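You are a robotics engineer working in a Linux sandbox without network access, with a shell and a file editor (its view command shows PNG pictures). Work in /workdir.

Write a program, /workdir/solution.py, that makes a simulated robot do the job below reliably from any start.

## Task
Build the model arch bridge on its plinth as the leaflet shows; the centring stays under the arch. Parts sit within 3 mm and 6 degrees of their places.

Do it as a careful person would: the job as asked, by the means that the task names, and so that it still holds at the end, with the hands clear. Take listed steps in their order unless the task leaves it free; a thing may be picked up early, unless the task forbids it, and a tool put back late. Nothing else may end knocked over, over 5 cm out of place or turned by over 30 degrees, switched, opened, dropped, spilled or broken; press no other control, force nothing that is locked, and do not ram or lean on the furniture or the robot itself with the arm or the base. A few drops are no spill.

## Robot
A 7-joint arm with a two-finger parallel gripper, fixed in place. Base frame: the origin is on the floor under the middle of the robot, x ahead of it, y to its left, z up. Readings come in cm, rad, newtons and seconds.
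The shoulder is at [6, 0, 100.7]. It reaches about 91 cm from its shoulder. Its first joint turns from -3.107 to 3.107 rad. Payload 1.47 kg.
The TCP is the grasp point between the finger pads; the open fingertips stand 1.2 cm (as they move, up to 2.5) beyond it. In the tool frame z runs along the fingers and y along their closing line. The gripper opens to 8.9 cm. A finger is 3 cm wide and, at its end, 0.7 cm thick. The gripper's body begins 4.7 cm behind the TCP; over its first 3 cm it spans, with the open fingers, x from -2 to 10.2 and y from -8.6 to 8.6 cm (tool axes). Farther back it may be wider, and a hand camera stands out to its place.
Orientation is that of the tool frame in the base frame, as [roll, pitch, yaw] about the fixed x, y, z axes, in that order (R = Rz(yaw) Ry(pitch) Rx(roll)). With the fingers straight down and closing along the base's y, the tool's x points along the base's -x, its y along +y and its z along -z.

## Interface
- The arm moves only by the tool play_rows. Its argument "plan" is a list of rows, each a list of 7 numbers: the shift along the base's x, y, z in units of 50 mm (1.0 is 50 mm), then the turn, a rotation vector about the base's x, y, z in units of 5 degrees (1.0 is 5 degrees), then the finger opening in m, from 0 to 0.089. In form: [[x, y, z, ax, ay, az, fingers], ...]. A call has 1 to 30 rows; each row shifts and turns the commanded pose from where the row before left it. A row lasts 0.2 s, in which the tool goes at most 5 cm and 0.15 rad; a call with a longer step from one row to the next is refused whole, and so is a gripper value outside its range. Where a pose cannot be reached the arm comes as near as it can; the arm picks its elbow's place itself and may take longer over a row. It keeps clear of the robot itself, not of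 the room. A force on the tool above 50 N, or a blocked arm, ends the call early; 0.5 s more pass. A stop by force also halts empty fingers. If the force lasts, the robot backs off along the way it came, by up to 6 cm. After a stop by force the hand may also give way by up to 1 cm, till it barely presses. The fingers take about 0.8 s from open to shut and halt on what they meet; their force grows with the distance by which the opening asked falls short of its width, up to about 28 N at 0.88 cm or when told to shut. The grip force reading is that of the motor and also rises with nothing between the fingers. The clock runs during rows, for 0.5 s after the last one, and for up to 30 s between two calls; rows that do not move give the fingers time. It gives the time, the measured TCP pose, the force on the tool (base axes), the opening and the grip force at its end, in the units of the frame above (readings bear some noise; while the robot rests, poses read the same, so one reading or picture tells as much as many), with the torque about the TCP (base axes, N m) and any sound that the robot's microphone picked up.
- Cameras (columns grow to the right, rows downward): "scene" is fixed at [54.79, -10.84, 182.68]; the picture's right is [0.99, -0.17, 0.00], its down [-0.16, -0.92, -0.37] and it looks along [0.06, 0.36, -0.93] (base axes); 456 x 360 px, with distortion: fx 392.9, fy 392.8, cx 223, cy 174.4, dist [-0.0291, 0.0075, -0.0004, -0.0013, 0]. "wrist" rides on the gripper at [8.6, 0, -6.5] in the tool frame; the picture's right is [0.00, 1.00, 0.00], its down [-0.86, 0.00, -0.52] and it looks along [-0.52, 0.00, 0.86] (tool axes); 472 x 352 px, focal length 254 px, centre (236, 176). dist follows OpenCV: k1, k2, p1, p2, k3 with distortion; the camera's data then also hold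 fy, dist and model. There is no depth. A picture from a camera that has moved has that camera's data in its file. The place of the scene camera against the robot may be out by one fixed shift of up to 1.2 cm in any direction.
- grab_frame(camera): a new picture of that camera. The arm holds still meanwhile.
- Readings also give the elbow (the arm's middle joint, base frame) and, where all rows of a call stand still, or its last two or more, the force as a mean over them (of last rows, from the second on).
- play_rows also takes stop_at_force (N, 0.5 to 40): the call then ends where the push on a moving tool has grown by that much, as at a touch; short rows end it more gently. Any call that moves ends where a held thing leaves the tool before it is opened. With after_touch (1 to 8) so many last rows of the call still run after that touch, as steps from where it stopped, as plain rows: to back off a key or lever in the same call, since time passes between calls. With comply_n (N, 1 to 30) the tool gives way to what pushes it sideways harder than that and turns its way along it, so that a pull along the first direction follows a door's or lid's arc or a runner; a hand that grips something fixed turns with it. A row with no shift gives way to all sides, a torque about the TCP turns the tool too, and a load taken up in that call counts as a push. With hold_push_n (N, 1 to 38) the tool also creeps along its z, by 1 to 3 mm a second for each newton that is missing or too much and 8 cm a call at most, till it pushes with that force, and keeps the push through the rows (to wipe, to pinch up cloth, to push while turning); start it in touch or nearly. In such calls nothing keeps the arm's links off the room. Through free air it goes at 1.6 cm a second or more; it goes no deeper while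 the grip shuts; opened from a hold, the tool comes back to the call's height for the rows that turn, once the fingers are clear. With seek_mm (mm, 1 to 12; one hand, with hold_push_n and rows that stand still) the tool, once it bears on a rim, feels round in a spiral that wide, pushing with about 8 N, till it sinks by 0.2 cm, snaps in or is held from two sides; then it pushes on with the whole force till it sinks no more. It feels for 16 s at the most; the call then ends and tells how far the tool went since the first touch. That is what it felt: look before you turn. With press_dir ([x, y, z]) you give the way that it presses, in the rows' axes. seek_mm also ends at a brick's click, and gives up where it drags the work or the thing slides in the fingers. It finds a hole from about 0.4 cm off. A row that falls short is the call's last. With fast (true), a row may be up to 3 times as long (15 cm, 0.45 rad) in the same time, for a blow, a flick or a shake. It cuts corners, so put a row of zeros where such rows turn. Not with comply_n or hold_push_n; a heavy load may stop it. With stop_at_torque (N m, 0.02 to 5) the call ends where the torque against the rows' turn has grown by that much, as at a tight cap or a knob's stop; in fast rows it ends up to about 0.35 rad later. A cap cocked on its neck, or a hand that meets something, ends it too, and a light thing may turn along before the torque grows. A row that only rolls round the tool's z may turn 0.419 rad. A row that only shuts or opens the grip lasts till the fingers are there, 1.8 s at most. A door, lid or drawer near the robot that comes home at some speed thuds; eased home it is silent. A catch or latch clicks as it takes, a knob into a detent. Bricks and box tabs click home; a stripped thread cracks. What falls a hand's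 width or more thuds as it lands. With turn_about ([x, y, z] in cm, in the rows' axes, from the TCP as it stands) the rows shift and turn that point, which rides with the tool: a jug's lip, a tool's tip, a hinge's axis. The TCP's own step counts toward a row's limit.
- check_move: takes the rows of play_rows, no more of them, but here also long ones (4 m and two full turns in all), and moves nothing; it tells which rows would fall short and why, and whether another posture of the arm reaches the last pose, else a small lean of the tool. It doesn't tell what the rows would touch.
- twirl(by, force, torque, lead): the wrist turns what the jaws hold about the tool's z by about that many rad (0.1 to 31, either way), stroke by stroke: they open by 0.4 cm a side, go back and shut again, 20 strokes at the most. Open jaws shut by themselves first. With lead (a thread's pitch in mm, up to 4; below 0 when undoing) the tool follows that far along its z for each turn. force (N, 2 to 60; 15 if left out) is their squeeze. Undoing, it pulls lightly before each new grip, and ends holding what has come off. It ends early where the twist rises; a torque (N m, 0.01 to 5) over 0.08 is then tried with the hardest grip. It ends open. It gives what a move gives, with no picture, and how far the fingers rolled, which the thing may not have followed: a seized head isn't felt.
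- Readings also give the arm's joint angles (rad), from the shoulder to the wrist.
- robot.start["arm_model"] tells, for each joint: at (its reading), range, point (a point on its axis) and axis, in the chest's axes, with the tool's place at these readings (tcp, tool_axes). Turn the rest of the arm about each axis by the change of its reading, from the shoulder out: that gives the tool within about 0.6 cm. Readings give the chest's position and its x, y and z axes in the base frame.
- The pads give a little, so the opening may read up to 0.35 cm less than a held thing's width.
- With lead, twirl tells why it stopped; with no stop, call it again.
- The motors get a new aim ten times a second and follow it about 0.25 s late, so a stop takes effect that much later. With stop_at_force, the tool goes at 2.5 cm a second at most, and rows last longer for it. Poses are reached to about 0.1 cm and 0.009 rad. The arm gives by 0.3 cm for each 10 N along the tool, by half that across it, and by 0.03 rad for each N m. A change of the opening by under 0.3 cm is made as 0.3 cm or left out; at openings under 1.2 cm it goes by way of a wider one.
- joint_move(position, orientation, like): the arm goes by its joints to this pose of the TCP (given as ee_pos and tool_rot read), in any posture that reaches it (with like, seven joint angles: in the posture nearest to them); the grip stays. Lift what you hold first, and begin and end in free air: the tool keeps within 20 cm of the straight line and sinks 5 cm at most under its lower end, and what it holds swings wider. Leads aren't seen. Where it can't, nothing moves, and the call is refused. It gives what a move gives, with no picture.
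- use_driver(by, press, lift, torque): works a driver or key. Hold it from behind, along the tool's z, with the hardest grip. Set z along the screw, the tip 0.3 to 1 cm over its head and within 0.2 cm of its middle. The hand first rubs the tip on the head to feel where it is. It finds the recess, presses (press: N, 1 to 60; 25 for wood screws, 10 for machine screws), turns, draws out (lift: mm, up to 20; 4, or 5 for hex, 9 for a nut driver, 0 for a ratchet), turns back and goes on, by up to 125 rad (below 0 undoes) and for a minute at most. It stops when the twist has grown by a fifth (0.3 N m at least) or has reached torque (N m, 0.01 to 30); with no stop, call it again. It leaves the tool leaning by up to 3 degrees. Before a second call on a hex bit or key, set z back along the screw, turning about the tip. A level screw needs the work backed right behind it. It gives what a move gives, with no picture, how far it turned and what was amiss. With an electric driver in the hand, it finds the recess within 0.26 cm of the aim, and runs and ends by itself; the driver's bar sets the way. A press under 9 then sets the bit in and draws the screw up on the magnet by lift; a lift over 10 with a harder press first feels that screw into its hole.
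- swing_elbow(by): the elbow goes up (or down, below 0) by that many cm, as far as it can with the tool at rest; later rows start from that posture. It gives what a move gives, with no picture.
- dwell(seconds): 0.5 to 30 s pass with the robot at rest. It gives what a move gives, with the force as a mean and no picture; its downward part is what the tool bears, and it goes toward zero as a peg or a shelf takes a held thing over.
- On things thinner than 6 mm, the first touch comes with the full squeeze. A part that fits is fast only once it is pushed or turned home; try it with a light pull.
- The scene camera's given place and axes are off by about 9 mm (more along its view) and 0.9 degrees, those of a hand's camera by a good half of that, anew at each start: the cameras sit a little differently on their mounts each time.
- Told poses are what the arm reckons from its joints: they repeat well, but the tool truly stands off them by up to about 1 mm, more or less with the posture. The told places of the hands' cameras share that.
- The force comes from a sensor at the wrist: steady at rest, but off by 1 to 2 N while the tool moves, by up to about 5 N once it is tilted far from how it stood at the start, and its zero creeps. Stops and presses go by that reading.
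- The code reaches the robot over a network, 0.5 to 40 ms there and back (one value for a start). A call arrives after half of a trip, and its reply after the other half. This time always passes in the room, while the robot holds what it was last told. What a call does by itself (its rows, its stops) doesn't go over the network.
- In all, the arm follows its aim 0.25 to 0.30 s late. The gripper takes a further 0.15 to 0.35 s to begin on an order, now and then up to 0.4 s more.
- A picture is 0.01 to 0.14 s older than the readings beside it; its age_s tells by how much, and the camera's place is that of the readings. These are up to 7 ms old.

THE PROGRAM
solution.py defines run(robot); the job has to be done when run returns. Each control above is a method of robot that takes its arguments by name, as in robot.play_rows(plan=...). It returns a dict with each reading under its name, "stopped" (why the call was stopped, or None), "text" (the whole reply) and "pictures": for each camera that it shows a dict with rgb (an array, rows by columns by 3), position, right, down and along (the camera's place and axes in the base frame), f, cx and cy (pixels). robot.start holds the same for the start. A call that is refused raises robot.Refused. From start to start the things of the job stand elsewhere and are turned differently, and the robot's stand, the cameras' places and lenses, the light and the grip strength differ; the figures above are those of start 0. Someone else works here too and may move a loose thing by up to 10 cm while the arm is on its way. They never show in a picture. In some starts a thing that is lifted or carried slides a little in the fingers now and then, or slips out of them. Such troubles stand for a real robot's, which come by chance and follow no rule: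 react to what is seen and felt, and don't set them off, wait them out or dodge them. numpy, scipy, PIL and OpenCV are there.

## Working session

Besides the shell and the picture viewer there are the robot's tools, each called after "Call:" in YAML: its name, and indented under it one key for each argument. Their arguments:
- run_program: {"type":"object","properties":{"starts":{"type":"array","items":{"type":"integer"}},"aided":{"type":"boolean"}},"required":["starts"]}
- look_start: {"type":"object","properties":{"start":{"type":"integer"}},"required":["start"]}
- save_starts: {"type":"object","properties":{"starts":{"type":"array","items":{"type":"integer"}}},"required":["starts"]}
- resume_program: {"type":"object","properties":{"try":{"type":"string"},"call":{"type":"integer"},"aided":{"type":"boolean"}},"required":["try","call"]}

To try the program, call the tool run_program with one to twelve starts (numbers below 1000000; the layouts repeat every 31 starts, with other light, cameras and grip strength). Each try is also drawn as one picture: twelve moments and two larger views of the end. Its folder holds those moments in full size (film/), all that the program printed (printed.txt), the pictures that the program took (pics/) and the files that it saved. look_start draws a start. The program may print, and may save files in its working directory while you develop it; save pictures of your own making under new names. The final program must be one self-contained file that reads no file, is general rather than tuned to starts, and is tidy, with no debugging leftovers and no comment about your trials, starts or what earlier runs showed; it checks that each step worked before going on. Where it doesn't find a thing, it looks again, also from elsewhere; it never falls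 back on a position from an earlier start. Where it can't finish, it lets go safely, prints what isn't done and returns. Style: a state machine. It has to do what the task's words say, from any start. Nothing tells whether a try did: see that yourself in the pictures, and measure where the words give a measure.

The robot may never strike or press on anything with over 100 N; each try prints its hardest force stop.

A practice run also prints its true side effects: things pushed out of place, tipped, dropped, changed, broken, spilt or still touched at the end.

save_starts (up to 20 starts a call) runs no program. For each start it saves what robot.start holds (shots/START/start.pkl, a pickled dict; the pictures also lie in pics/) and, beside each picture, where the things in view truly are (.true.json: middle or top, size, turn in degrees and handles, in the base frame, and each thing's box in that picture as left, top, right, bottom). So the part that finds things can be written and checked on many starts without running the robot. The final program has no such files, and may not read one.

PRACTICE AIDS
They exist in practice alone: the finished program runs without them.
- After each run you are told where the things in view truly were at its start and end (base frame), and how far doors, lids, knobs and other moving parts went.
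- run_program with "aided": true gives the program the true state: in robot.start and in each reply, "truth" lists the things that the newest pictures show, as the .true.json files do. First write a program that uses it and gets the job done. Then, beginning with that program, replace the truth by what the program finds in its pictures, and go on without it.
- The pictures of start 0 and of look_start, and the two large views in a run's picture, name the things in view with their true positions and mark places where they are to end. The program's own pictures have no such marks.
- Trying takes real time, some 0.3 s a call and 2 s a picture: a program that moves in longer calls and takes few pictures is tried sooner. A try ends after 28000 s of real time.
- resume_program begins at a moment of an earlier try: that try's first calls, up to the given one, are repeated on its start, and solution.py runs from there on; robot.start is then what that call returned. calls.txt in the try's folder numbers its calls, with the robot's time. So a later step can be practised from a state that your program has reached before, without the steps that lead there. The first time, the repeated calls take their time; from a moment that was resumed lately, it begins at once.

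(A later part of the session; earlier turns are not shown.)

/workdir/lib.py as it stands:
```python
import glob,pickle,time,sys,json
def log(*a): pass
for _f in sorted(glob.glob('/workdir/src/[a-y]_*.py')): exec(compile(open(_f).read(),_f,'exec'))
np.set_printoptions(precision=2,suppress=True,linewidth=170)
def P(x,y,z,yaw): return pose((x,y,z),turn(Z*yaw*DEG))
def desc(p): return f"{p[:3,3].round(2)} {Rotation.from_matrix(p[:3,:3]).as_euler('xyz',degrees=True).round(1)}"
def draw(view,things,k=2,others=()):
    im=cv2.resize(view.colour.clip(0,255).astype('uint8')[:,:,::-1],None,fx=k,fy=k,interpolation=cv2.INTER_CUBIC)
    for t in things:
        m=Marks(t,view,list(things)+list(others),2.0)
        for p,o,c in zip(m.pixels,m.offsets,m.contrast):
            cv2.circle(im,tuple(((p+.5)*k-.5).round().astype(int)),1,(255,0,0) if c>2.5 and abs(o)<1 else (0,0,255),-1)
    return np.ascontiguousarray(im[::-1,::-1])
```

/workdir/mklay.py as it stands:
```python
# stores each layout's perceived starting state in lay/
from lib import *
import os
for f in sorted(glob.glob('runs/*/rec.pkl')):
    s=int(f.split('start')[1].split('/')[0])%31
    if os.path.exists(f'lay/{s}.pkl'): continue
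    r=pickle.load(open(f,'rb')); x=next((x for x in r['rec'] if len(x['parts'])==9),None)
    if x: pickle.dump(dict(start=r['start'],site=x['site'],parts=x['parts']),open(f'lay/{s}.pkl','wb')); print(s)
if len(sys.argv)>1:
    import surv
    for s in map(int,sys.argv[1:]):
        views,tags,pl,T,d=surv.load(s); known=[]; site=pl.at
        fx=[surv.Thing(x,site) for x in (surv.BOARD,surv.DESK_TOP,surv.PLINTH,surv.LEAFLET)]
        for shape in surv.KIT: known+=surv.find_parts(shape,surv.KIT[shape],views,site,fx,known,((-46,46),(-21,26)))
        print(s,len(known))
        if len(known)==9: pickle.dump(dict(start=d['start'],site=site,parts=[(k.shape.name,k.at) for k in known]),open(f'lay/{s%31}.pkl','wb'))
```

```bash
cd /workdir; python mklay.py; for s in 21 11 4 0 6 2; do echo == $s; grep -A1 JUDGE runs/011_start$s/log.txt | cut -c1-420; grep -E "^misses" runs/011_start$s/log.txt | tail -1; grep "STATE" runs/011_start$s/log.txt | tail -1; done; grep -n -E "TROUBLE|STATE (survey|check|give)|^found|^rivals" runs/011_start21/log.txt | tail -50 | cut -c1-160
```

```text
== 21
JUDGE worst 1.1
left pier[-0.4  0.   0. ]y134t0 right pier[0.4 0.  0. ]y-45t0 centring[-0.   0.   0.3]y135t0 left lower stone[-0.4  0.  -0.3]y135t48 right lower stone[-0.3 -0.7 -0.3]y135t48 left upper stone[0.1 0.  0.5]y-45t24 right upper stone[ 0.7  0.7 -0.5]y135t24 keystone[ 0.7  0.7 -0.5]y135t0 roadway[-0.   0.  -0.5]y135t0
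misses left pier[-0.3 -0.5  0.3]0.6 right pier[ 0.7 -0.9  0.2]0.4 centring[-0.4 -1.5  0.2]1.9 left lower stone[-0.5 -0.3  0.1]1.1 right lower stone[-0.4 -0.4  0.2]2.8 left upper stone[0.3 0.3 0.5]1.8 keystone[ 0.   0.  -0.3]0.8 roadway[ 0.2 -0.2 -2.3]6.3
STATE give_up 952.500 [real 2167 cpu 200 call 575]
== 11
JUDGE worst 2.9
left pier[-1.1  0.7  0. ]y135t0 right pier[0.4 0.  0. ]y-45t0 centring[0.  1.4 0.3]y135t0 left lower stone[ 0.3  2.1 -0.3]y135t48 right lower stone[-0.3  2.1 -0.3]y-45t48 left upper stone[-0.7  2.1  0.5]y-45t24 right upper stone[-0.1  2.8 -0.5]y135t24 keystone[ 0.   1.4 -0.5]y135t0 roadway[ 0.7  0.7 -0.5]y-45t0
misses left pier[-0.2 -0.5  0.1]0.6 right pier[ 0.7 -1.1  0.2]0.5 centring[-0.2 -0.4  0.9]0.4 left lower stone[0.7 0.8 0.6]1.0 right lower stone[-0.1  0.8  0.6]0.4 left upper stone[-0.7  0.5 -0.7]1.9 right upper stone[ 1.7 -0.2  0.3]1.2 keystone[ 0.3  0.6 -0.6]1.2 roadway[ 0.8 -0.3 -1.8]5.2
STATE check 600.600 [real 1431 cpu 140 call 357]
== 4
JUDGE worst 1.5
left pier[-1.1 -0.7  0. ]y135t0 right pier[ 0.4 -0.   0. ]y-45t0 centring[-0.7 -0.7  0.3]y-45t0 left lower stone[-0.4 -1.4 -0.3]y135t48 right lower stone[-0.3  0.7 -0.3]y135t48 left upper stone[0.1 0.  0.5]y135t24 right upper stone[-0.1 -0.  -0.5]y-45t24 keystone[-0.   0.  -0.5]y135t0 roadway[-0.  -1.4 -0.5]y-45t0
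misses left pier[-1.   0.1  0.6]1.1 right pier[ 1.3  0.3 -0.2]1.9 centring[ 0.  -1.6 -0.1]2.8 left lower stone[-0.4 -1.4  0.1]1.1 right lower stone[-0.5  0.3  0.6]1.5 left upper stone[-0.6  0.6  0.1]0.4 right upper stone[0.4 0.8 0.3]1.5 keystone[-0.4  0.2 -1.1]1.8 roadway[-0.1 -0.4 -1.4]4.7
STATE check 599.400 [real 1399 cpu 144 call 341]
== 0
JUDGE worst 1.5
left pier[-0.4  1.4  0. ]y135t0 right pier[ 0.4 -0.   0. ]y-45t0 centring[-0.   1.4  0.3]y-45t0 left lower stone[-0.4  0.  -0.3]y135t48 right lower stone[-0.3  0.7 -0.3]y-45t48 left upper stone[ 0.1  0.  -0.5]y135t24 right upper stone[-0.1  1.4  0.5]y-45t24 keystone[-0.   1.4 -0.5]y135t0 roadway[ 0.7  0.7 -0.5]y135t0
misses left pier[-0.7  0.5 -0. ]1.0 right pier[ 0.5 -0.2  0.1]0.9 centring[ 1.  -1.3 -0.2]2.0 left lower stone[ 0.4  0.4 -0.6]0.4 right lower stone[-0.8  0.5  0.3]0.3 left upper stone[-0.6  0.6  0.2]2.1 right upper stone[ 1.3 -0.1 -0.4]1.5 keystone[ 0.   0.2 -1.1]1.2 roadway[ 0.9  0.7 -1.7]4.0
STATE check 805.900 [real 1879 cpu 191 call 465]
== 6
JUDGE worst 2.1
left pier[-1.1  0.7  0. ]y135t0 right pier[ 0.4 -0.   0. ]y-45t0 centring[-0.7  0.7  0.3]y135t0 left lower stone[-1.1  0.7 -0.3]y-45t48 right lower stone[-1.1  1.4 -0.3]y-45t48 left upper stone[-0.7  0.7  0.5]y135t24 right upper stone[-0.8  0.7 -0.5]y135t24 keystone[-1.4  1.4 -0.5]y135t0 roadway[-1.4  1.4 -0.5]y-45t0
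misses left pier[-1.5  0.3 -0.6]1.0 right pier[0.2 0.  0.2]1.7 centring[-1.5  0.  -0.7]0.6 left lower stone[-0.9  0.  -0.5]2.2 right lower stone[-1.3  0.9  0.2]0.3 left upper stone[-0.1  0.6 -0.1]0.8 right upper stone[-0.7  0.4 -0.8]2.2 keystone[-0.6 -0.4 -0.7]0.4 roadway[-1.1  0.4 -2.2]5.2
STATE check 1189.100 [real 2578 cpu 243 call 662]
== 2
JUDGE worst 1.2
left pier[-0.4  0.   0. ]y135t0 right pier[-0.3 -0.7  0. ]y-45t0 centring[-0.  -0.   0.3]y135t0 left lower stone[-0.4 -0.  -0.3]y135t48 right lower stone[-0.3 -0.7 -0.3]y-45t48 left upper stone[ 0.1 -0.   0.5]y135t24 right upper stone[-0.8  0.7 -0.5]y135t24 keystone[-0.7  0.7 -0.5]y-45t0 roadway[ 0.7 -0.7 -0.5]y-45t0
misses left pier[-0.7  0.2 -0.3]0.8 right pier[ 0.8 -0.4  0. ]0.5 centring[ 0.2 -1.5 -0. ]2.8 left lower stone[-2.7 -0.9 -2.3]0.9 right lower stone[ 0.2  0.2 -0.7]0.9 left upper stone[-1.   1.  -0.7]0.8 right upper stone[0.2 0.9 0.3]0.8 keystone[-0.4  0.5 -0.9]0.7 roadway[ 1.1 -0.  -0.1]0.5
STATE give_up 1136.000 [real 2584 cpu 514 call 524]
10:STATE survey 29.100 [real 57 cpu 7 call 18]
17:rivals roadway 1354 [0.79]
18:rivals roadway 25 [0.79, 0.79]
19:found roadway mid[ -0.02 -13.03   0.96] rpy[   0.7    0.1 -179. ] err[-0.06  0.07  0.09]
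20:rivals pier 1315 [0.83, 0.81]
21:rivals pier 25 [0.83]
22:found pier mid[32.83  6.45  5.33] rpy[   0.3    0.2 -174.2] err[ 0.03 -0.07  0.03]
23:rivals pier 17 [0.81, 0.81]
24:found pier mid[-27.47   5.42   5.33] rpy[  0.    0.1 179.9] err[ 0.06 -0.07  0.09]
25:rivals centring 1276 [0.87]
26:rivals centring 25 [0.87]
27:found centring mid[-24.47  -3.55   3.25] rpy[0.2 0.4 3.2] err[ 0.01 -0.02  0.11]
28:rivals keystone 190 [0.88, 0.88]
29:rivals keystone 22 [0.88, 0.88, 0.88]
30:found keystone mid[21.51 -5.59  1.65] rpy[ -0.5   0.4 132.7] err[ 0.01 -0.04  0.06]
31:rivals arch stone 1196 [0.91, 0.85, 0.84, 0.82, 0.68, 0.65, 0.65]
32:rivals arch stone 25 [0.91, 0.68]
33:found arch stone mid[31.   -5.49  1.36] rpy[-1.  -0.3  7.1] err[-0.02  0.   -0.04]
34:rivals arch stone 25 [0.85, 0.85]
35:found arch stone mid[-29.03 -12.57   1.39] rpy[  1.2  -0.3 173.9] err[0.01 0.05 0.05]
36:rivals arch stone 21 [0.84, 0.84, 0.83, 0.83]
37:found arch stone mid[-22.02 -13.54   1.41] rpy[ -0.7  -0.2 -63.4] err[-0.04  0.09  0.06]
38:rivals arch stone 24 [0.82, 0.82, 0.8, 0.64]
39:found arch stone mid[ 19.96 -14.97   1.39] rpy[ -0.5   0.3 -87.7] err[-0.03  0.04 -0.  ]
97:TROUBLE the pier doesn't go into its place
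487:STATE check 718.800 [real 1729 cpu 162 call 432]
504:STATE survey 728.200 [real 1749 cpu 165 call 441]
523:rivals arch stone 978 []
524:rivals arch stone 978 []
525:rivals arch stone 978 []
539:rivals arch stone 1035 []
540:rivals arch stone 1035 []
541:rivals arch stone 1035 []
558:rivals arch stone 1013 []
559:rivals arch stone 1013 []
560:rivals arch stone 1013 []
575:rivals arch stone 877 []
576:rivals arch stone 877 []
577:rivals arch stone 877 []
578:STATE give_up 952.500 [real 2167 cpu 200 call 575]
```

```bash
cd /workdir; for s in 21 11 4 0 6 2; do echo == $s; grep -E "^MOVE|  gap|caught|pushed|TROUBLE|call [0-9]+ " runs/011_start$s/log.txt | grep -v "STATE\|no part can" | sed -E 's/^MOVE (.*) mid.*-> ([a-z ]+).*/\n\2:/; s/^  gap (\S+).*/g\1/; s/  caught (.*)/C\1/' | tr '\n' ' ' | sed -E 's/  +/ /g' | cut -c1-1800; echo; done
```

```text
== 21
 left pier kind : g0.504 C[-1.065 0.209 4.199] [3.525 1.632 0.004] g0.604 C[-0.781 -0.356 4.699] [ 3.955 -1.876 0.003] g0.494 C[0.562 0.142 3.801] [-3.845 0.721 -0.003] g0.524 C[0.064 0.494 5.4 ] [ 1.926 -1.965 0.001] g0.504 C[ 0.068 -0.213 3.9 ] [-0.709 -0.205 -0.001] g0.514 C[-0.357 -0.072 4.1 ] [ 1.884 -0.79 0.002] g0.514 C[ 0.422 -0.707 3.8 ] [-3.21 3.151 -0.002] TROUBLE the pier doesn't go into its place g-0.007 left pier kind : g0.471 C[-0.852 0.139 3.699] [3.221 1.71 0.003] g0.511 C[-0.853 0.421 3.899] [ 4.317 -2.174 0.004] g0.001 pushed [2.403 0.147 0.902] right pier kind : g0.035 pushed [-1.346 0.35 1.599] centring kind : g-0.026 left lower stone kind : g-0.006 right lower stone kind : g0.146 right upper stone kind : g-0.057 left upper stone kind : g0.047 keystone kind : g-0.031 roadway kind : g-0.081 

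== 11
 left pier kind : g0.480 C[0.64 0.204 3.8 ] [-3.321 1.49 0.006] g-0.021 pushed [ 0.142 -0.427 1.399] right pier kind : g0.523 C[-0.916 -0.362 4.2 ] [ 3.886 1.354 -0.001] g0.053 pushed [-1.2 1.058 1.703] centring kind : g0.444 C[-0.066 -0.506 4.999] [-3.249 -2.778 -0.003] g-0.056 left lower stone kind : g-0.093 right lower stone kind : g0.130 left upper stone kind : g-0.010 right upper stone kind : g0.091 keystone kind : g0.015 roadway kind : g-0.071 

== 4
 left pier kind : g0.557 C[-0.644 -0.77 3.9 ] [3.879 3.359 0.001] g0.067 pushed [ 1.344 -0.214 -0.397] right pier kind : g0.046 pushed [-2.479 -0.489 1.896] centring kind : g0.585 C[ 0.344 -0.769 4.802] [-3.835 1.705 -0.01 ] g0.095 right lower stone kind : g0.068 left lower stone kind : g0.068 left upper stone kind : g0.066 right upper stone kind : g-0.025 keystone kind : g-0.006 roadway kind : g-0.141 

== 0
 right pier kind : g0.516 C[ 0.635 -1.216 4.296] [-4.107 2.512 0.009] g0.496 C[-0.638 -1.07 3.997] [3.512 3.653 0.009] g0.465 C[0.074 0.342 4.001] [ 1.26 -2.048 -0.006] g0.486 C[ 0.284 -0.295 3.999] [-1.408 2.491 0.008] g-0.005 pushed [-0.92 -0.35 -0.201] pier mid: g0.008 left pier kind : g-0.057 pushed [ 2.897 -1.075 1.696] centring kind : g0.059 left lower stone kind : g0.157 right lower stone kind : g0.475 right lower stone kind : g-0.075 left upper stone kind : call 295 joint_move the held thing left the tool; the commanded pose is now the None [] TROUBLE the arm was stopped (the held thing left the tool; the commanded pose is now the measured one) left upper stone kind : g0.166 arch stone mid: g0.039 right upper stone kind : g-0.046 keystone kind : g-0.077 roadway kind : g-0.024 

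== 6
 left pier kind : g-0.114 pushed [ 2.332 -0.497 1.701] pier mid: g0.087 pier mid: g0.017 right pier kind : g-0.111 pushed [-0.994 0.272 1.7 ] centring kind : g0.096 right lower stone kind : g0.143 arch stone mid: TROUBLE a part is no longer where it was arch stone mid: g-0.043 left lower stone kind : g-0.070 left upper stone kind : g-0.049 right upper stone kind : g-0.061 keystone mid: g-0.129 keystone kind : g0.000 keystone mid: g-0.130 arch stone mid: g-0.105 arch stone mid: g0.106 right lower stone kind : TROUBLE a part is no longer where it was right upper stone kind : g0.065 left upper stone kind : g-0.031 keystone kind : g-0.044 roadway kind : g-0.062 

== 2
 right pier kind : g0.521 C[0.924 0.06 4.199] [-5.408 -0.146 0.006] g0.521 C[ 0.638 -0.362 3.799] [-4.006 2.536 0.008] g0.021 pushed [-0.986 0.429 0.802] left pier kind : g0.216 pushed [2.2 0.903 1.999] centring kind : g0.002 left lower stone kind : g0.089 arch stone mid: g0.067 right lower stone kind : g-0.194 left upper stone kind : g-0.021 right upper stone kind : g0.059 keystone kind : g0.013 roadway kind : g-0.079 
```

```bash
cd /workdir; sed -n 470,504p runs/011_start21/log.txt | cut -c1-200; n=$(grep -A4 "STATE check" runs/011_start21/log.txt | grep picture | sed -E 's/picture #([0-9]+).*/\1/' | tr '\n' ' '); python rec.py 011_start21 $n $(( ${n%% *} - 1 ))
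```

```text
  steady [ 0.008  0.086 -0.076 -0.001 -0.001  0.001] [0.0, 0.0, 0.0, 0.0, 0.0, 0.0, 0.0, 0.0, 0.0]
  held [0.89, 0.84, 0.83, 0.4, 0.86, 0.81, 0.86, 0.81, 0.33, 0.59, 0.28, 0.42] [-0.006  0.005 -0.003 -0.005  0.     0.   ]
  hover miss [-0.046  0.011 -0.027  0.004 -0.006 -0.001] [ 0.061 -0.006  0.016 -0.001  0.003  0.001]
  access [1.214] [6.19]
STATE lower 702.700 [real 1691 cpu 161 call 421]
  gap -0.081 [-0.424 -0.425  1.   ] [-0.09 -0.09 -0.01]
STATE release 709.200 [real 1709 cpu 161 call 424]
STATE inspect 713.300 [real 1718 cpu 161 call 426]
picture #88 call429 cam[  7.7 -12.7  30.5]
picture #89 call432 cam[ 3.7 -0.9 35.4]
  steady [ 0.082  0.081  0.094 -0.002 -0.001  0.001] [0.8, 0.81, 0.81, 0.9, 0.98, 0.85, 0.65, 0.67, 0.57, 0.87]
  steady [ 0.048  0.055 -0.036  0.001 -0.002  0.003] [0.63, 0.0, 0.0, 0.0, 0.0, 0.0, 0.0, 0.0, 0.0, 0.87]
  refit pier 0.860 [-0.002  0.039  0.03  -0.01  -0.004  0.006]
  refit pier 0.912 [ 0.153  0.054  0.039  0.004 -0.005 -0.009]
  refit roadway 0.886 [ 0.018 -0.019  0.002  0.005 -0.003 -0.   ]
misses left pier[-0.2 -0.4  0.5]0.5 right pier[ 0.4 -1.   0.3]0.3 centring[-0.   0.   0.5]0.4 left lower stone[-0.4  0.2  0.7]1.4 right lower stone[ 0.4 -0.6 -0.3]0.4 left upper stone[-0.3 -0.   0.5]0
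STATE choose 718.800 [real 1729 cpu 162 call 432]
STATE check 718.800 [real 1729 cpu 162 call 432]
picture #90 call435 cam[  9.4 -22.8  22.4]
picture #91 call438 cam[  0.4 -24.1  23.4]
picture #92 call441 cam[-11.4 -21.8  22.4]
  steady [ 0.029  0.044  0.015  0.001 -0.001 -0.   ] [0.93, 0.86, 0.68, 0.48, 0.97, 0.75, 0.75, 0.44, 0.56, 0.85]
  steady [ 0.068  0.041 -0.014  0.    -0.001 -0.001] [0.92, 0.86, 0.83, 0.44, 0.56, 0.86, 0.68, 0.53, 0.54, 0.93]
  steady [ 0.064  0.042  0.01   0.    -0.001 -0.   ] [0.9, 0.88, 0.83, 0.81, 0.6, 0.85, 0.7, 0.46, 0.55, 0.82]
  refit pier 0.892 [-0.01   0.033 -0.018  0.006 -0.001  0.001]
  refit pier 0.908 [ 0.088  0.012 -0.007  0.004 -0.01  -0.004]
  refit centring 0.804 [-0.186 -0.163 -0.035 -0.029  0.016  0.001]
  refit arch stone 0.660 [-0.05  -0.041 -0.057 -0.007  0.004 -0.003]
  refit arch stone 0.766 [-0.061  0.076  0.078  0.033 -0.004  0.031]
  refit arch stone 0.451 [ 0.096 -0.042 -0.084  0.021 -0.011 -0.026]
  refit arch stone 0.559 [ 0.1   -0.028  0.018 -0.005 -0.032 -0.017]
  refit keystone 0.820 [-0.048  0.021 -0.029  0.007 -0.012  0.012]
  refit roadway 0.791 [-0.092 -0.079 -0.222 -0.08   0.082  0.002]
misses left pier[-0.3 -0.5  0.3]0.6 right pier[ 0.7 -0.9  0.2]0.4 centring[-0.4 -1.5  0.2]1.9 left lower stone[-0.5 -0.3  0.1]1.1 right lower stone[-0.4 -0.4  0.2]2.8 left upper stone[0.3 0.3 0.5]1.8 
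STATE survey 728.200 [real 1749 cpu 165 call 441]
```

View /workdir/v/rec.png

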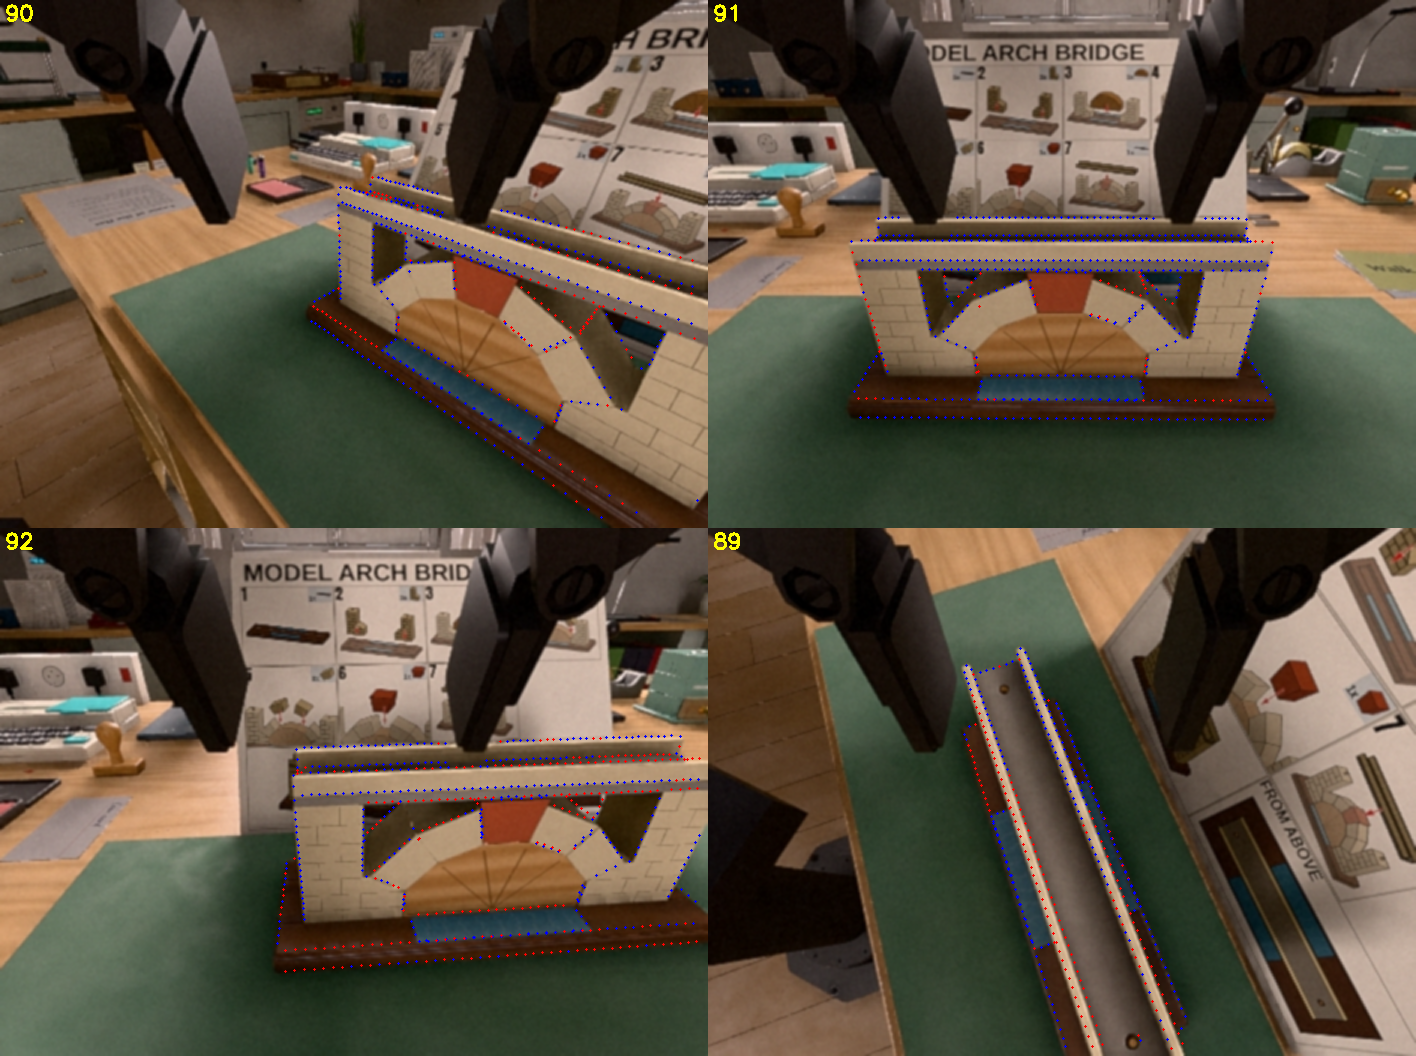

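```bash
cd /workdir; grep -n -B12 -A26 "TROUBLE" runs/011_start6/log.txt | cut -c1-190 | grep -v "steady\|rivals" | head -90; grep -n "^misses" runs/011_start6/log.txt | sed -n 10,14p | cut -c1-330
```

```text
276-table ['left lower stone', 'left upper stone', 'right upper stone'] [[9.97, 109.97, 109.97], [2.89, 101.01, 101.0], [2.81, 100.98, 100.97]]
277-best spot 7.730 4.134
278-MOVE arch stone mid[ 35.13 -10.61   0.96] rpy[-20.3  20.5 -50. ] err[-0.13  0.01  0.14] -> arch stone mid[-24.     1.     1.37] rpy[0. 0. 0.] err[15.21  9.04  0.08] kind 221 open 6.1 | z
279-STATE approach 415.600 [real 985 cpu 126 call 219]
280-picture #50 call223 cam[ 44.3 -12.4  20.6]
281-  refit keystone 0.944 [ 0.095  0.311 -0.209  0.    -0.005  0.005]
282-  refit arch stone 0.978 [ 0.122 -0.026 -0.051 -0.02  -0.01  -0.007]
283-  refit pier 0.820 [ 0.009  0.042 -0.    -0.01   0.008  0.008]
284-  part arch stone mid[ 35.19 -10.54   0.94] rpy[-20.4  20.3 -50.3] err[-0.04  0.02  0.12] 0.970
285-picture #51 call226 cam[43.8 -9.7 14.1]
286-  refit keystone 0.951 [ 0.083  0.277 -0.158 -0.    -0.001  0.003]
287-  refit arch stone 0.024 [ 0.048  0.232  0.043 -0.022  0.003  0.009]
288:TROUBLE a part is no longer where it was
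289-STATE recover 436.800 [real 1019 cpu 126 call 226]
290-STATE inspect 442.900 [real 1030 cpu 126 call 228]
291-picture #52 call231 cam[ 38.4 -29.2  22.9]
292-picture #53 call234 cam[ 39.1 -12.1  24.7]
295-  refit keystone 0.959 [ 0.071  0.149 -0.182 -0.002 -0.003 -0.001]
296-  refit arch stone 0.967 [-0.034  0.084 -0.016  0.002  0.002 -0.001]
297-  refit pier 0.963 [-0.029  0.079  0.026  0.006  0.004  0.003]
298-picture #54 call237 cam[ 35.4 -10.9  35.1]
299-picture #55 call240 cam[ 31.3 -32.5  26.9]
300-picture #56 call243 cam[ 21.3 -15.8  31.7]
301-  refit keystone 0.921 [0.008 0.022 0.004 0.001 0.    0.   ]
302-  refit arch stone 0.895 [-0.002  0.037 -0.004 -0.002  0.002 -0.002]
303-  refit pier 0.913 [-0.014  0.119  0.112  0.007  0.002  0.003]
306-found arch stone mid[43.71 -8.23 -0.2 ] rpy[ -0.5  -0.4 128.2] err[ 0.   -0.09 -0.06]
307-misses left pier[-1.1  0.2 -0.1]0.5 right pier[-0.3  0.2  1.1]1.2 centring[-0.8  0.4 -0.2]1.8 right lower stone[0.1 0.4 1.1]2.2
308-STATE choose 464.400 [real 1066 cpu 131 call 243]
309-table ['left lower stone', 'left upper stone', 'right upper stone'] [[2.9, 101.03, 101.03], [2.81, 100.98, 100.97], [9.96, 109.96, 109.96]]
310-best spot 7.555 3.895
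311-MOVE arch stone mid[43.71 -8.23 -0.2 ] rpy[ -0.5  -0.4 128.2] err[ 0.   -0.09 -0.06] -> arch stone mid[-22.     1.     1.37] rpy[  0.   0. 150.] err[16.62  7.62  0.08] kind 252 open 6.1 
312-STATE approach 464.400 [real 1077 cpu 142 call 243]
313-picture #57 call247 cam[44.9 -7.3 21.6]
314-  refit keystone 0.975 [-0.047  0.165 -0.022  0.001  0.001 -0.001]
--
629-  refit roadway 0.891 [-0.08  -0.137 -0.25  -0.011  0.026 -0.003]
630-  refit pier 0.959 [-0.115  0.102  0.066  0.001  0.008 -0.002]
631-  refit centring 0.958 [ 0.089  0.076  0.079 -0.001 -0.015 -0.001]
632-  refit arch stone 0.855 [-0.063  0.193  0.26   0.017 -0.012  0.018]
633-  refit arch stone 0.980 [-0.071  0.14   0.033  0.015  0.009 -0.   ]
634-  part arch stone mid[6.72 0.08 5.9 ] rpy[  2.5 -38.9 177.1] err[ 0.24 -0.29 -0.03] 0.827
635-picture #111 call500 cam[ 5.5  0.6 21.5]
636-  refit roadway 0.929 [-0.116 -0.137 -0.265 -0.012  0.022 -0.002]
637-  refit pier 0.966 [-0.08   0.055  0.033 -0.001  0.009 -0.   ]
638-  refit centring 0.929 [ 0.006  0.077  0.075 -0.01  -0.006 -0.001]
639-  refit arch stone 0.655 [ 0.018  0.085  0.278  0.028 -0.009  0.002]
640-  refit arch stone 0.991 [ 0.035  0.046 -0.181  0.009 -0.003 -0.004]
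641:TROUBLE a part is no longer where it was
642-STATE recover 927.300 [real 2062 cpu 209 call 500]
643-STATE survey 931.400 [real 2068 cpu 209 call 502]
644-picture #112 call505 cam[-44.3  -2.9  33.5]
645-picture #113 call508 cam[ 8.1 -7.6 26.9]
646-picture #114 call511 cam[ 28.9 -24.8  29.9]
647-picture #115 call514 cam[26.  -0.1 37. ]
648-picture #116 call517 cam[-17.8  -4.1  33. ]
649-picture #117 call520 cam[-23.4 -15.4  35.4]
650-picture #118 call523 cam[12.2 -2.3 27.3]
651-picture #119 call526 cam[-1.8  1.4 30. ]
652-picture #120 call529 cam[ -0.  -18.9  23.2]
653-picture #121 call532 cam[-16.6  -3.   24.8]
654-picture #122 call535 cam[ 3.6 -6.5 29.2]
655-  refit roadway 0.762 [-0.115  0.033 -0.03  -0.014  0.014  0.   ]
656-  refit pier 0.822 [-0.135  0.046 -0.048 -0.01   0.009  0.009]
657-  refit pier 0.721 [-0.021 -0.021 -0.026 -0.006  0.002  0.004]
658-  refit centring 0.687 [ 0.098  0.105 -0.034  0.014 -0.014  0.001]
659-  refit arch stone 0.929 [-0.066  0.083 -0.033 -0.001  0.003 -0.003]
660-  refit keystone 0.943 [-0.084 -0.015 -0.015 -0.008  0.005  0.002]
661-  refit arch stone 0.905 [-0.046  0.034  0.069 -0.012  0.008  0.004]
662-  refit arch stone 0.819 [-0.023  0.121 -0.011 -0.004 -0.009  0.011]
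665-found arch stone mid[6.38 0.14 6.  ] rpy[ 0.6 49.2  0.6] err[ 0.04 -0.    0.07]
666-STATE choose 979.700 [real 2155 cpu 216 call 535]
667-table ['left upper stone', 'right upper stone'] [[1.99, 1.99], [0.9, 0.89]]
418:misses left pier[-0.7 -0.1  0.1]0.4 right pier[-0.3  0.2  1.1]1.2 centring[-0.9 -0.5  0.5]0.6 left lower stone[-0.5  0.1  0.1]0.8 right lower stone[-0.1 -0.   1.1]2.8 left upper stone[-0.6  0.1  0. ]0.5
460:misses left pier[-0.7 -0.1  0.1]0.4 right pier[-0.  -0.1  0. ]0.9 centring[-0.9 -0.5  0.5]0.6 left lower stone[-0.5  0.1  0.1]0.8 right lower stone[ 1.8  0.4 -0.4]3.8 left upper stone[-0.8  0.2  0.2]0.7 right upper stone[-0.5 -0.2  0. ]0.9
487:misses left pier[-0.7 -0.1  0.1]0.4 right pier[-0.  -0.1  0. ]0.9 centring[-0.9 -0.5  0.5]0.6 left lower stone[-0.5  0.1  0.1]0.8 right lower stone[ 1.8  0.4 -0.4]3.8 left upper stone[-0.8  0.2  0.2]0.7 right upper stone[-0.5 -0.2  0. ]0.9
529:misses left pier[-0.7 -0.1  0.1]0.4 right pier[-0.  -0.3  0. ]0.8 centring[-0.9 -0.5  0.5]0.6 left lower stone[-0.5  0.1  0.1]0.8 right lower stone[ 3.7  0.1 -2.2]9.5 left upper stone[-0.8  0.2  0.2]0.7 right upper stone[-0.4 -0.3  0.2]0.3 keystone[-0.4 -0.1  0.1]0.5
560:misses left pier[-0.7 -0.1  0.1]0.4 right pier[-0.  -0.3  0. ]0.8 centring[-0.9 -0.5  0.5]0.6 left lower stone[-0.5  0.1  0.1]0.8 right lower stone[ 3.7  0.1 -2.2]9.5 left upper stone[-0.8  0.2  0.2]0.7 right upper stone[-0.4 -0.3  0.2]0.3
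```

```bash
cd /workdir; grep -n -B22 -A22 "gap 0.475" runs/011_start0/log.txt | cut -c1-290 | grep -v "refit\|rivals"; grep -n -B6 -A32 "TROUBLE" runs/011_start0/log.txt | cut -c1-200 | grep -v "refit\|steady"
```

```text
263-table ['right lower stone', 'left upper stone', 'right upper stone'] [[3.04, 100.94, 101.35], [3.15, 100.93, 101.35], [8.44, 100.99, 101.49]]
264-MOVE arch stone mid[-20.59 -12.55   1.35] rpy[-0.6  0.6 -3.5] err[-0.15 -0.06  0.04] -> right lower stone kind 49 open 6.2 | z[ 0.76 -0.05 -0.65] x[ 0.7 -0.   0.8] tcp[-21.9 -12.5   3.4] | z[ 0.03  0.   -1.  ] x[1. 0. 0.] tcp[7.1 0.  8.4]
265-STATE approach 404.100 [real 1008 cpu 127 call 229]
266-picture #49 call233 cam[-29.4 -11.9  21.9]
271-  part arch stone mid[-20.58 -12.44   1.35] rpy[-0.7  0.4 -3.4] err[-0.06  0.02  0.05] 0.966
272-picture #50 call236 cam[-24.1 -12.   17.3]
275-  part arch stone mid[-20.61 -12.4    1.38] rpy[-0.6  1.4 -3.4] err[-0.06  0.06  0.08] 0.982
276-STATE take 424.000 [real 1039 cpu 127 call 237]
277-  width 4.400 27.700 [1.6 1.  1.9]
278-picture #51 call241 cam[-20.8 -12.2  17.8]
279-  held [0.61, 0.94, 0.93, 0.26, 0.94, 0.59, 0.25, 0.92, 0.52, 0.43, 0.87, 0.94] [-1.29  -0.062  0.413  0.005 -0.225 -0.004]
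280-STATE line_up 428.100 [real 1052 cpu 127 call 241]
281-  access [inf] [4.4]
282-STATE put_aside 428.100 [real 1052 cpu 127 call 241]
283-best spot 2.889 1.149
284-  access [1.149] [6.2]
285:  gap 0.475
286-STATE release 439.300 [real 1083 cpu 130 call 244]
287-STATE inspect 443.400 [real 1089 cpu 130 call 246]
288-picture #52 call249 cam[-14.  -21.1  20.2]
289-picture #53 call252 cam[-17.5  -8.8  25.9]
290-  steady [-0.045 -0.02   0.035  0.001  0.001 -0.   ] [0.74, 0.92, 0.0, 0.62, 0.77]
291-  steady [-0.05  -0.042  0.035  0.     0.002  0.   ] [0.83, 0.94, 0.0, 0.0, 1.0]
295-misses left pier[-0.2 -0.1  0.1]0.5 right pier[ 0.3 -0.5  0.2]0.5 centring[0.6 0.3 0.1]0.8 left lower stone[ 0.1 -0.7  0.1]1.0
296-STATE choose 451.100 [real 1100 cpu 131 call 252]
297-table ['right lower stone', 'left upper stone', 'right upper stone'] [[3.18, 100.94, 101.35], [8.44, 100.99, 101.49], [1.18, 103.0, 102.48]]
298-MOVE arch stone mid[-22.05  -6.91   1.84] rpy[  2.8  77.8 122.2] err[-0.11 -0.02  0.12] -> right lower stone kind 46 open 6.2 | z[-0.03  0.03 -1.  ] x[-0.5  0.9  0. ] tcp[-22.4  -6.3   3.2] | z[ 0.53  0.   -0.85] x[0.8 0.  0.5] tcp[6.4 0.  7.5]
299-STATE approach 451.100 [real 1108 cpu 138 call 252]
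300-picture #54 call256 cam[-26.3   1.2  21.4]
304-  part arch stone mid[-22.05  -6.86   1.84] rpy[  0.4  77.5 119.5] err[-0.07  0.01  0.12] 0.976
305-picture #55 call259 cam[-26.5   1.3  14.4]
349-picture #62 call294 cam[29.6 -8.  14.5]
350-  held [1.0] [ 0.052 -0.041 -0.015 -0.002  0.008 -0.002]
351-STATE line_up 523.500 [real 1258 cpu 146 call 294]
352-  access [0.524] [6.2]
353-   call 295 joint_move the held thing left the tool; the commanded pose is now the  None []
354-  not arrived the held thing left the tool; the commanded pose is now the measured one [-0.874 -0.042  2.669 -0.003  0.02  -0.002]
355:TROUBLE the arm was stopped (the held thing left the tool; the commanded pose is now the measured one)
356-STATE recover 525.100 [real 1262 cpu 146 call 295]
357-  not arrived None [ 0.09  -0.02   0.7    0.001 -0.011 -0.   ]
358-STATE inspect 527.500 [real 1266 cpu 146 call 297]
359-picture #63 call300 cam[ 31.2 -20.   21.4]
360-picture #64 call303 cam[27.9 -6.1 27.1]
365-picture #65 call306 cam[23.8 -6.1 35.6]
366-picture #66 call309 cam[ 19.2 -28.4  27. ]
367-picture #67 call312 cam[  1.9 -13.7  27.1]
373-rivals arch stone 302 [0.94, 0.94, 0.94]
374-rivals arch stone 15 [0.94, 0.94, 0.94, 0.94]
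375-found arch stone mid[20.81 -5.85  1.75] rpy[  1.3 -78.4 -10.6] err[0.04 0.01 0.04]
376-misses left pier[-0.2 -0.1  0.1]0.5 right pier[ 0.2 -0.8 -0.1]0.4 centring[-0.3 -0.2 -0.1]1.0 left lower stone[-0.8 -0.4 -0.5]0.9 right lower stone[ 0.   0.  -0.1]0.9
377-STATE choose 545.900 [real 1299 cpu 151 call 312]
378-table ['left upper stone', 'right upper stone'] [[0.94, 1.35], [8.25, 8.25]]
379-MOVE arch stone mid[-28.18 -16.11   1.36] rpy[ 0.6  0.7 83.4] err[-0.04 -0.04  0.06] -> left upper stone kind 54 open 6.2 | z[-0.01 -0.01 -1.  ] x[ 0.1  1.  -0. ] tcp[-28.2 -16.4   3. ] | z[ 0.41 
380-STATE approach 545.900 [real 1305 cpu 158 call 312]
381-picture #68 call316 cam[-26.9  -7.2  20.8]
383-  part arch stone mid[-28.16 -16.     1.36] rpy[ 0.2  0.8 83. ] err[0.05 0.04 0.06] 0.973
384-picture #69 call319 cam[-26.9  -7.   13.7]
386-  part arch stone mid[-28.18 -16.01   1.33] rpy[ 0.  -1.2 83.2] err[0.03 0.04 0.03] 0.970
387-STATE take 570.500 [real 1344 cpu 158 call 320]
```

```bash
cd /workdir && wc -l src/* && cat build.sh && cat dev.py
```

```text
   87 src/a_head.py
   94 src/b_kin.py
  132 src/c_shape.py
  126 src/d_kit.py
  208 src/e_see.py
   60 src/f_find.py
  146 src/f_parts.py
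   49 src/g_room.py
  182 src/h_arm.py
  115 src/i_grips.py
  170 src/j_bench.py
  165 src/k_plan.py
  306 src/m_job.py
 1840 total
#!/bin/bash
# build.sh [dev.py]: concatenates the sources to solution.py; without an argument the log() lines are stripped
cd /workdir
if [ -n "$1" ]; then cat src/*.py "$1" > solution.py; else cat src/*.py | grep -vE '^\s*(if [^:]*: )?log\(' > solution.py; fi
python -c "import ast;ast.parse(open('solution.py').read())" && wc -l solution.py


# ======== development logging
import time,pickle,os,traceback
np.set_printoptions(precision=3,suppress=True,linewidth=200)
_L=open('log.txt','w'); _S={'n':0,'job':None,'truth':{}, 'rec':[], 't0':time.time()}
_N={'bridge pier':PIER,'arch centring':CENTRING,'arch stone':STONE,'keystone':KEYSTONE,'roadway':ROADWAY}
def _f(a):
    j=_S['job']
    if isinstance(a,Thing):
        p=inverse(j.bench.site)@a.at
        tr=[t for t in _S.get('last',[]) if _N.get(t['name']) is a.shape]
        e=min([a.middle-t['centre'] for t in tr],key=norm) if tr else None
        return f"{a.shape.name} mid{apply(p,a.shape.middle).round(2)} rpy{Rotation.from_matrix(p[:3,:3]).as_euler('xyz',degrees=True).round(1)}"+(f" err{e.round(2)}" if e is not None else '')
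    if isinstance(a,View):
        _S['n']+=1
        _S['rec'].append(dict(pic=j.arm.last_picture,g=j.arm.width,site=j.bench.site,mount=j.arm.mount.correction,parts=[(p.shape.name,p.at) for p in j.bench.parts],held=j.arm.held and (j.arm.held.shape.name,j.arm.held.at),truth=_S.get('last')))
        c=inverse(j.bench.site)@a.camera
        return f"#{_S['n']-1} call{_S.get('calls')} cam{c[:3,3].round(1)}"
    if isinstance(a,Move):
        def td(tool):
            z=(inverse(j.bench.site)@tool)[:3]; return f"z{z[:,2].round(2)} x{z[:,0].round(1)} tcp{z[:,3].round(1)}"
        return f"{_f(a.part)} -> {a.slot.name if a.slot else _f(Thing(a.part.shape,a.target))} kind {a.grip.kinds[0]} open {a.opening:.1f} | {'ASKEW ' if a.askew else ''}{td(a.part.at@a.tool)} | {td(a.target@a.grip.tools[0])}"
    if isinstance(a,Bench):
        o=[]
        for s in SLOTS:
            c=[p for p in a.parts if p.shape is s.shape and s.miss(a.site,p)[0]<1.5]
            if c: o.append(f"{s.name}{((c[0].middle-apply(s.nearest(a.site,c[0].at),s.shape.middle))@a.site[:3,:3]*10).round(1)}{s.miss(a.site,c[0])[1]/DEG:.1f}")
        return ' '.join(o)
    if isinstance(a,(float,np.floating)): return f"{a:.3f}"
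    if isinstance(a,list): return str(np.array(a).round(2).tolist()) if a and not isinstance(a[0],str) else str(a)
    return str(a).replace('np.float64','')[:150]
def log(*a):
    if a[0].startswith('  not arr') and 'as much as' in str(a[1]): return
    _L.write(' '.join(map(_f,a))+(f" [real {time.time()-_S['t0']:.0f} cpu {time.process_time():.0f} call {_S.get('calls')}]" if a[0]=='STATE' else '')+'\n'); _L.flush()
class _R:
    def __init__(s,r): s.r=r; _S['calls']=0
    def __getattr__(s,k):
        v=getattr(s.r,k)
        if k in('start','Refused'): return v
        def call(**kw):
            o=v(**kw); _S['calls']+=1
            if o.get('truth') and k=='grab_frame': _S['last']=o['truth']
            if (o.get('stopped') and 'as much as was asked' not in o['stopped']) or o.get('sound') or 'thud' in o.get('text',''): log('   call',_S['calls'],k,(o.get('stopped') or '')[:60],o.get('sound'),[l for l in o.get('text','').split('\n') if 'thud' in l])
            return o
        return call
def _judge(robot,job):
    if not robot.start.get('truth'): return
    T={}
    for r in _S['rec'][-3:]:
        for t in r['truth'] or []: T[(t['name'],tuple(t.get('centre',())))]=t
    T=list(T.values()); pl=[t for t in T if t['name']=='bridge plinth'][0]
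    yaw=pl['yaw']*DEG; yaw+=np.pi*(np.cos(yaw-np.arctan2(job.bench.site[1,0],job.bench.site[0,0]))<0)
    site=pose(np.r_[pl['centre'][:2],81.5],about_z(yaw)); out=[]; worst=0
    for s in SLOTS:
        w=apply(s.ways[0],s.shape.middle)
        c=[((apply(inverse(site),t['centre'])-w)*10,t) for t in T if _N.get(t['name']) is s.shape]
        e,t=min(c,key=lambda e:norm(e[0])) if c else (np.full(3,99.),None)
        worst=max(worst,norm(e)); out.append(f"{s.name}{e.round(1)}"+(f"y{t['yaw']:.0f}t{t['tilt']}" if t else ''))
    log('JUDGE',f'worst {worst:.1f}'); _L.write(' '.join(out)+'\n'); _L.flush()
def run(robot):
    _S['job']=job=Job(_R(robot))
    try: job.run()
    except Exception: traceback.print_exc(); _L.write(traceback.format_exc()); _L.flush()
    try: _judge(robot,job)
    except Exception: _L.write(traceback.format_exc()); _L.flush()
    for r in _S['rec']:
        r['pic']=dict(r['pic']); r['pic']['rgb']=cv2.imencode('.png',np.asarray(r['pic']['rgb']))[1]
    pickle.dump(dict(rec=_S['rec'],start={k:v for k,v in robot.start.items() if k!='pictures'}),open('rec.pkl','wb'))
```

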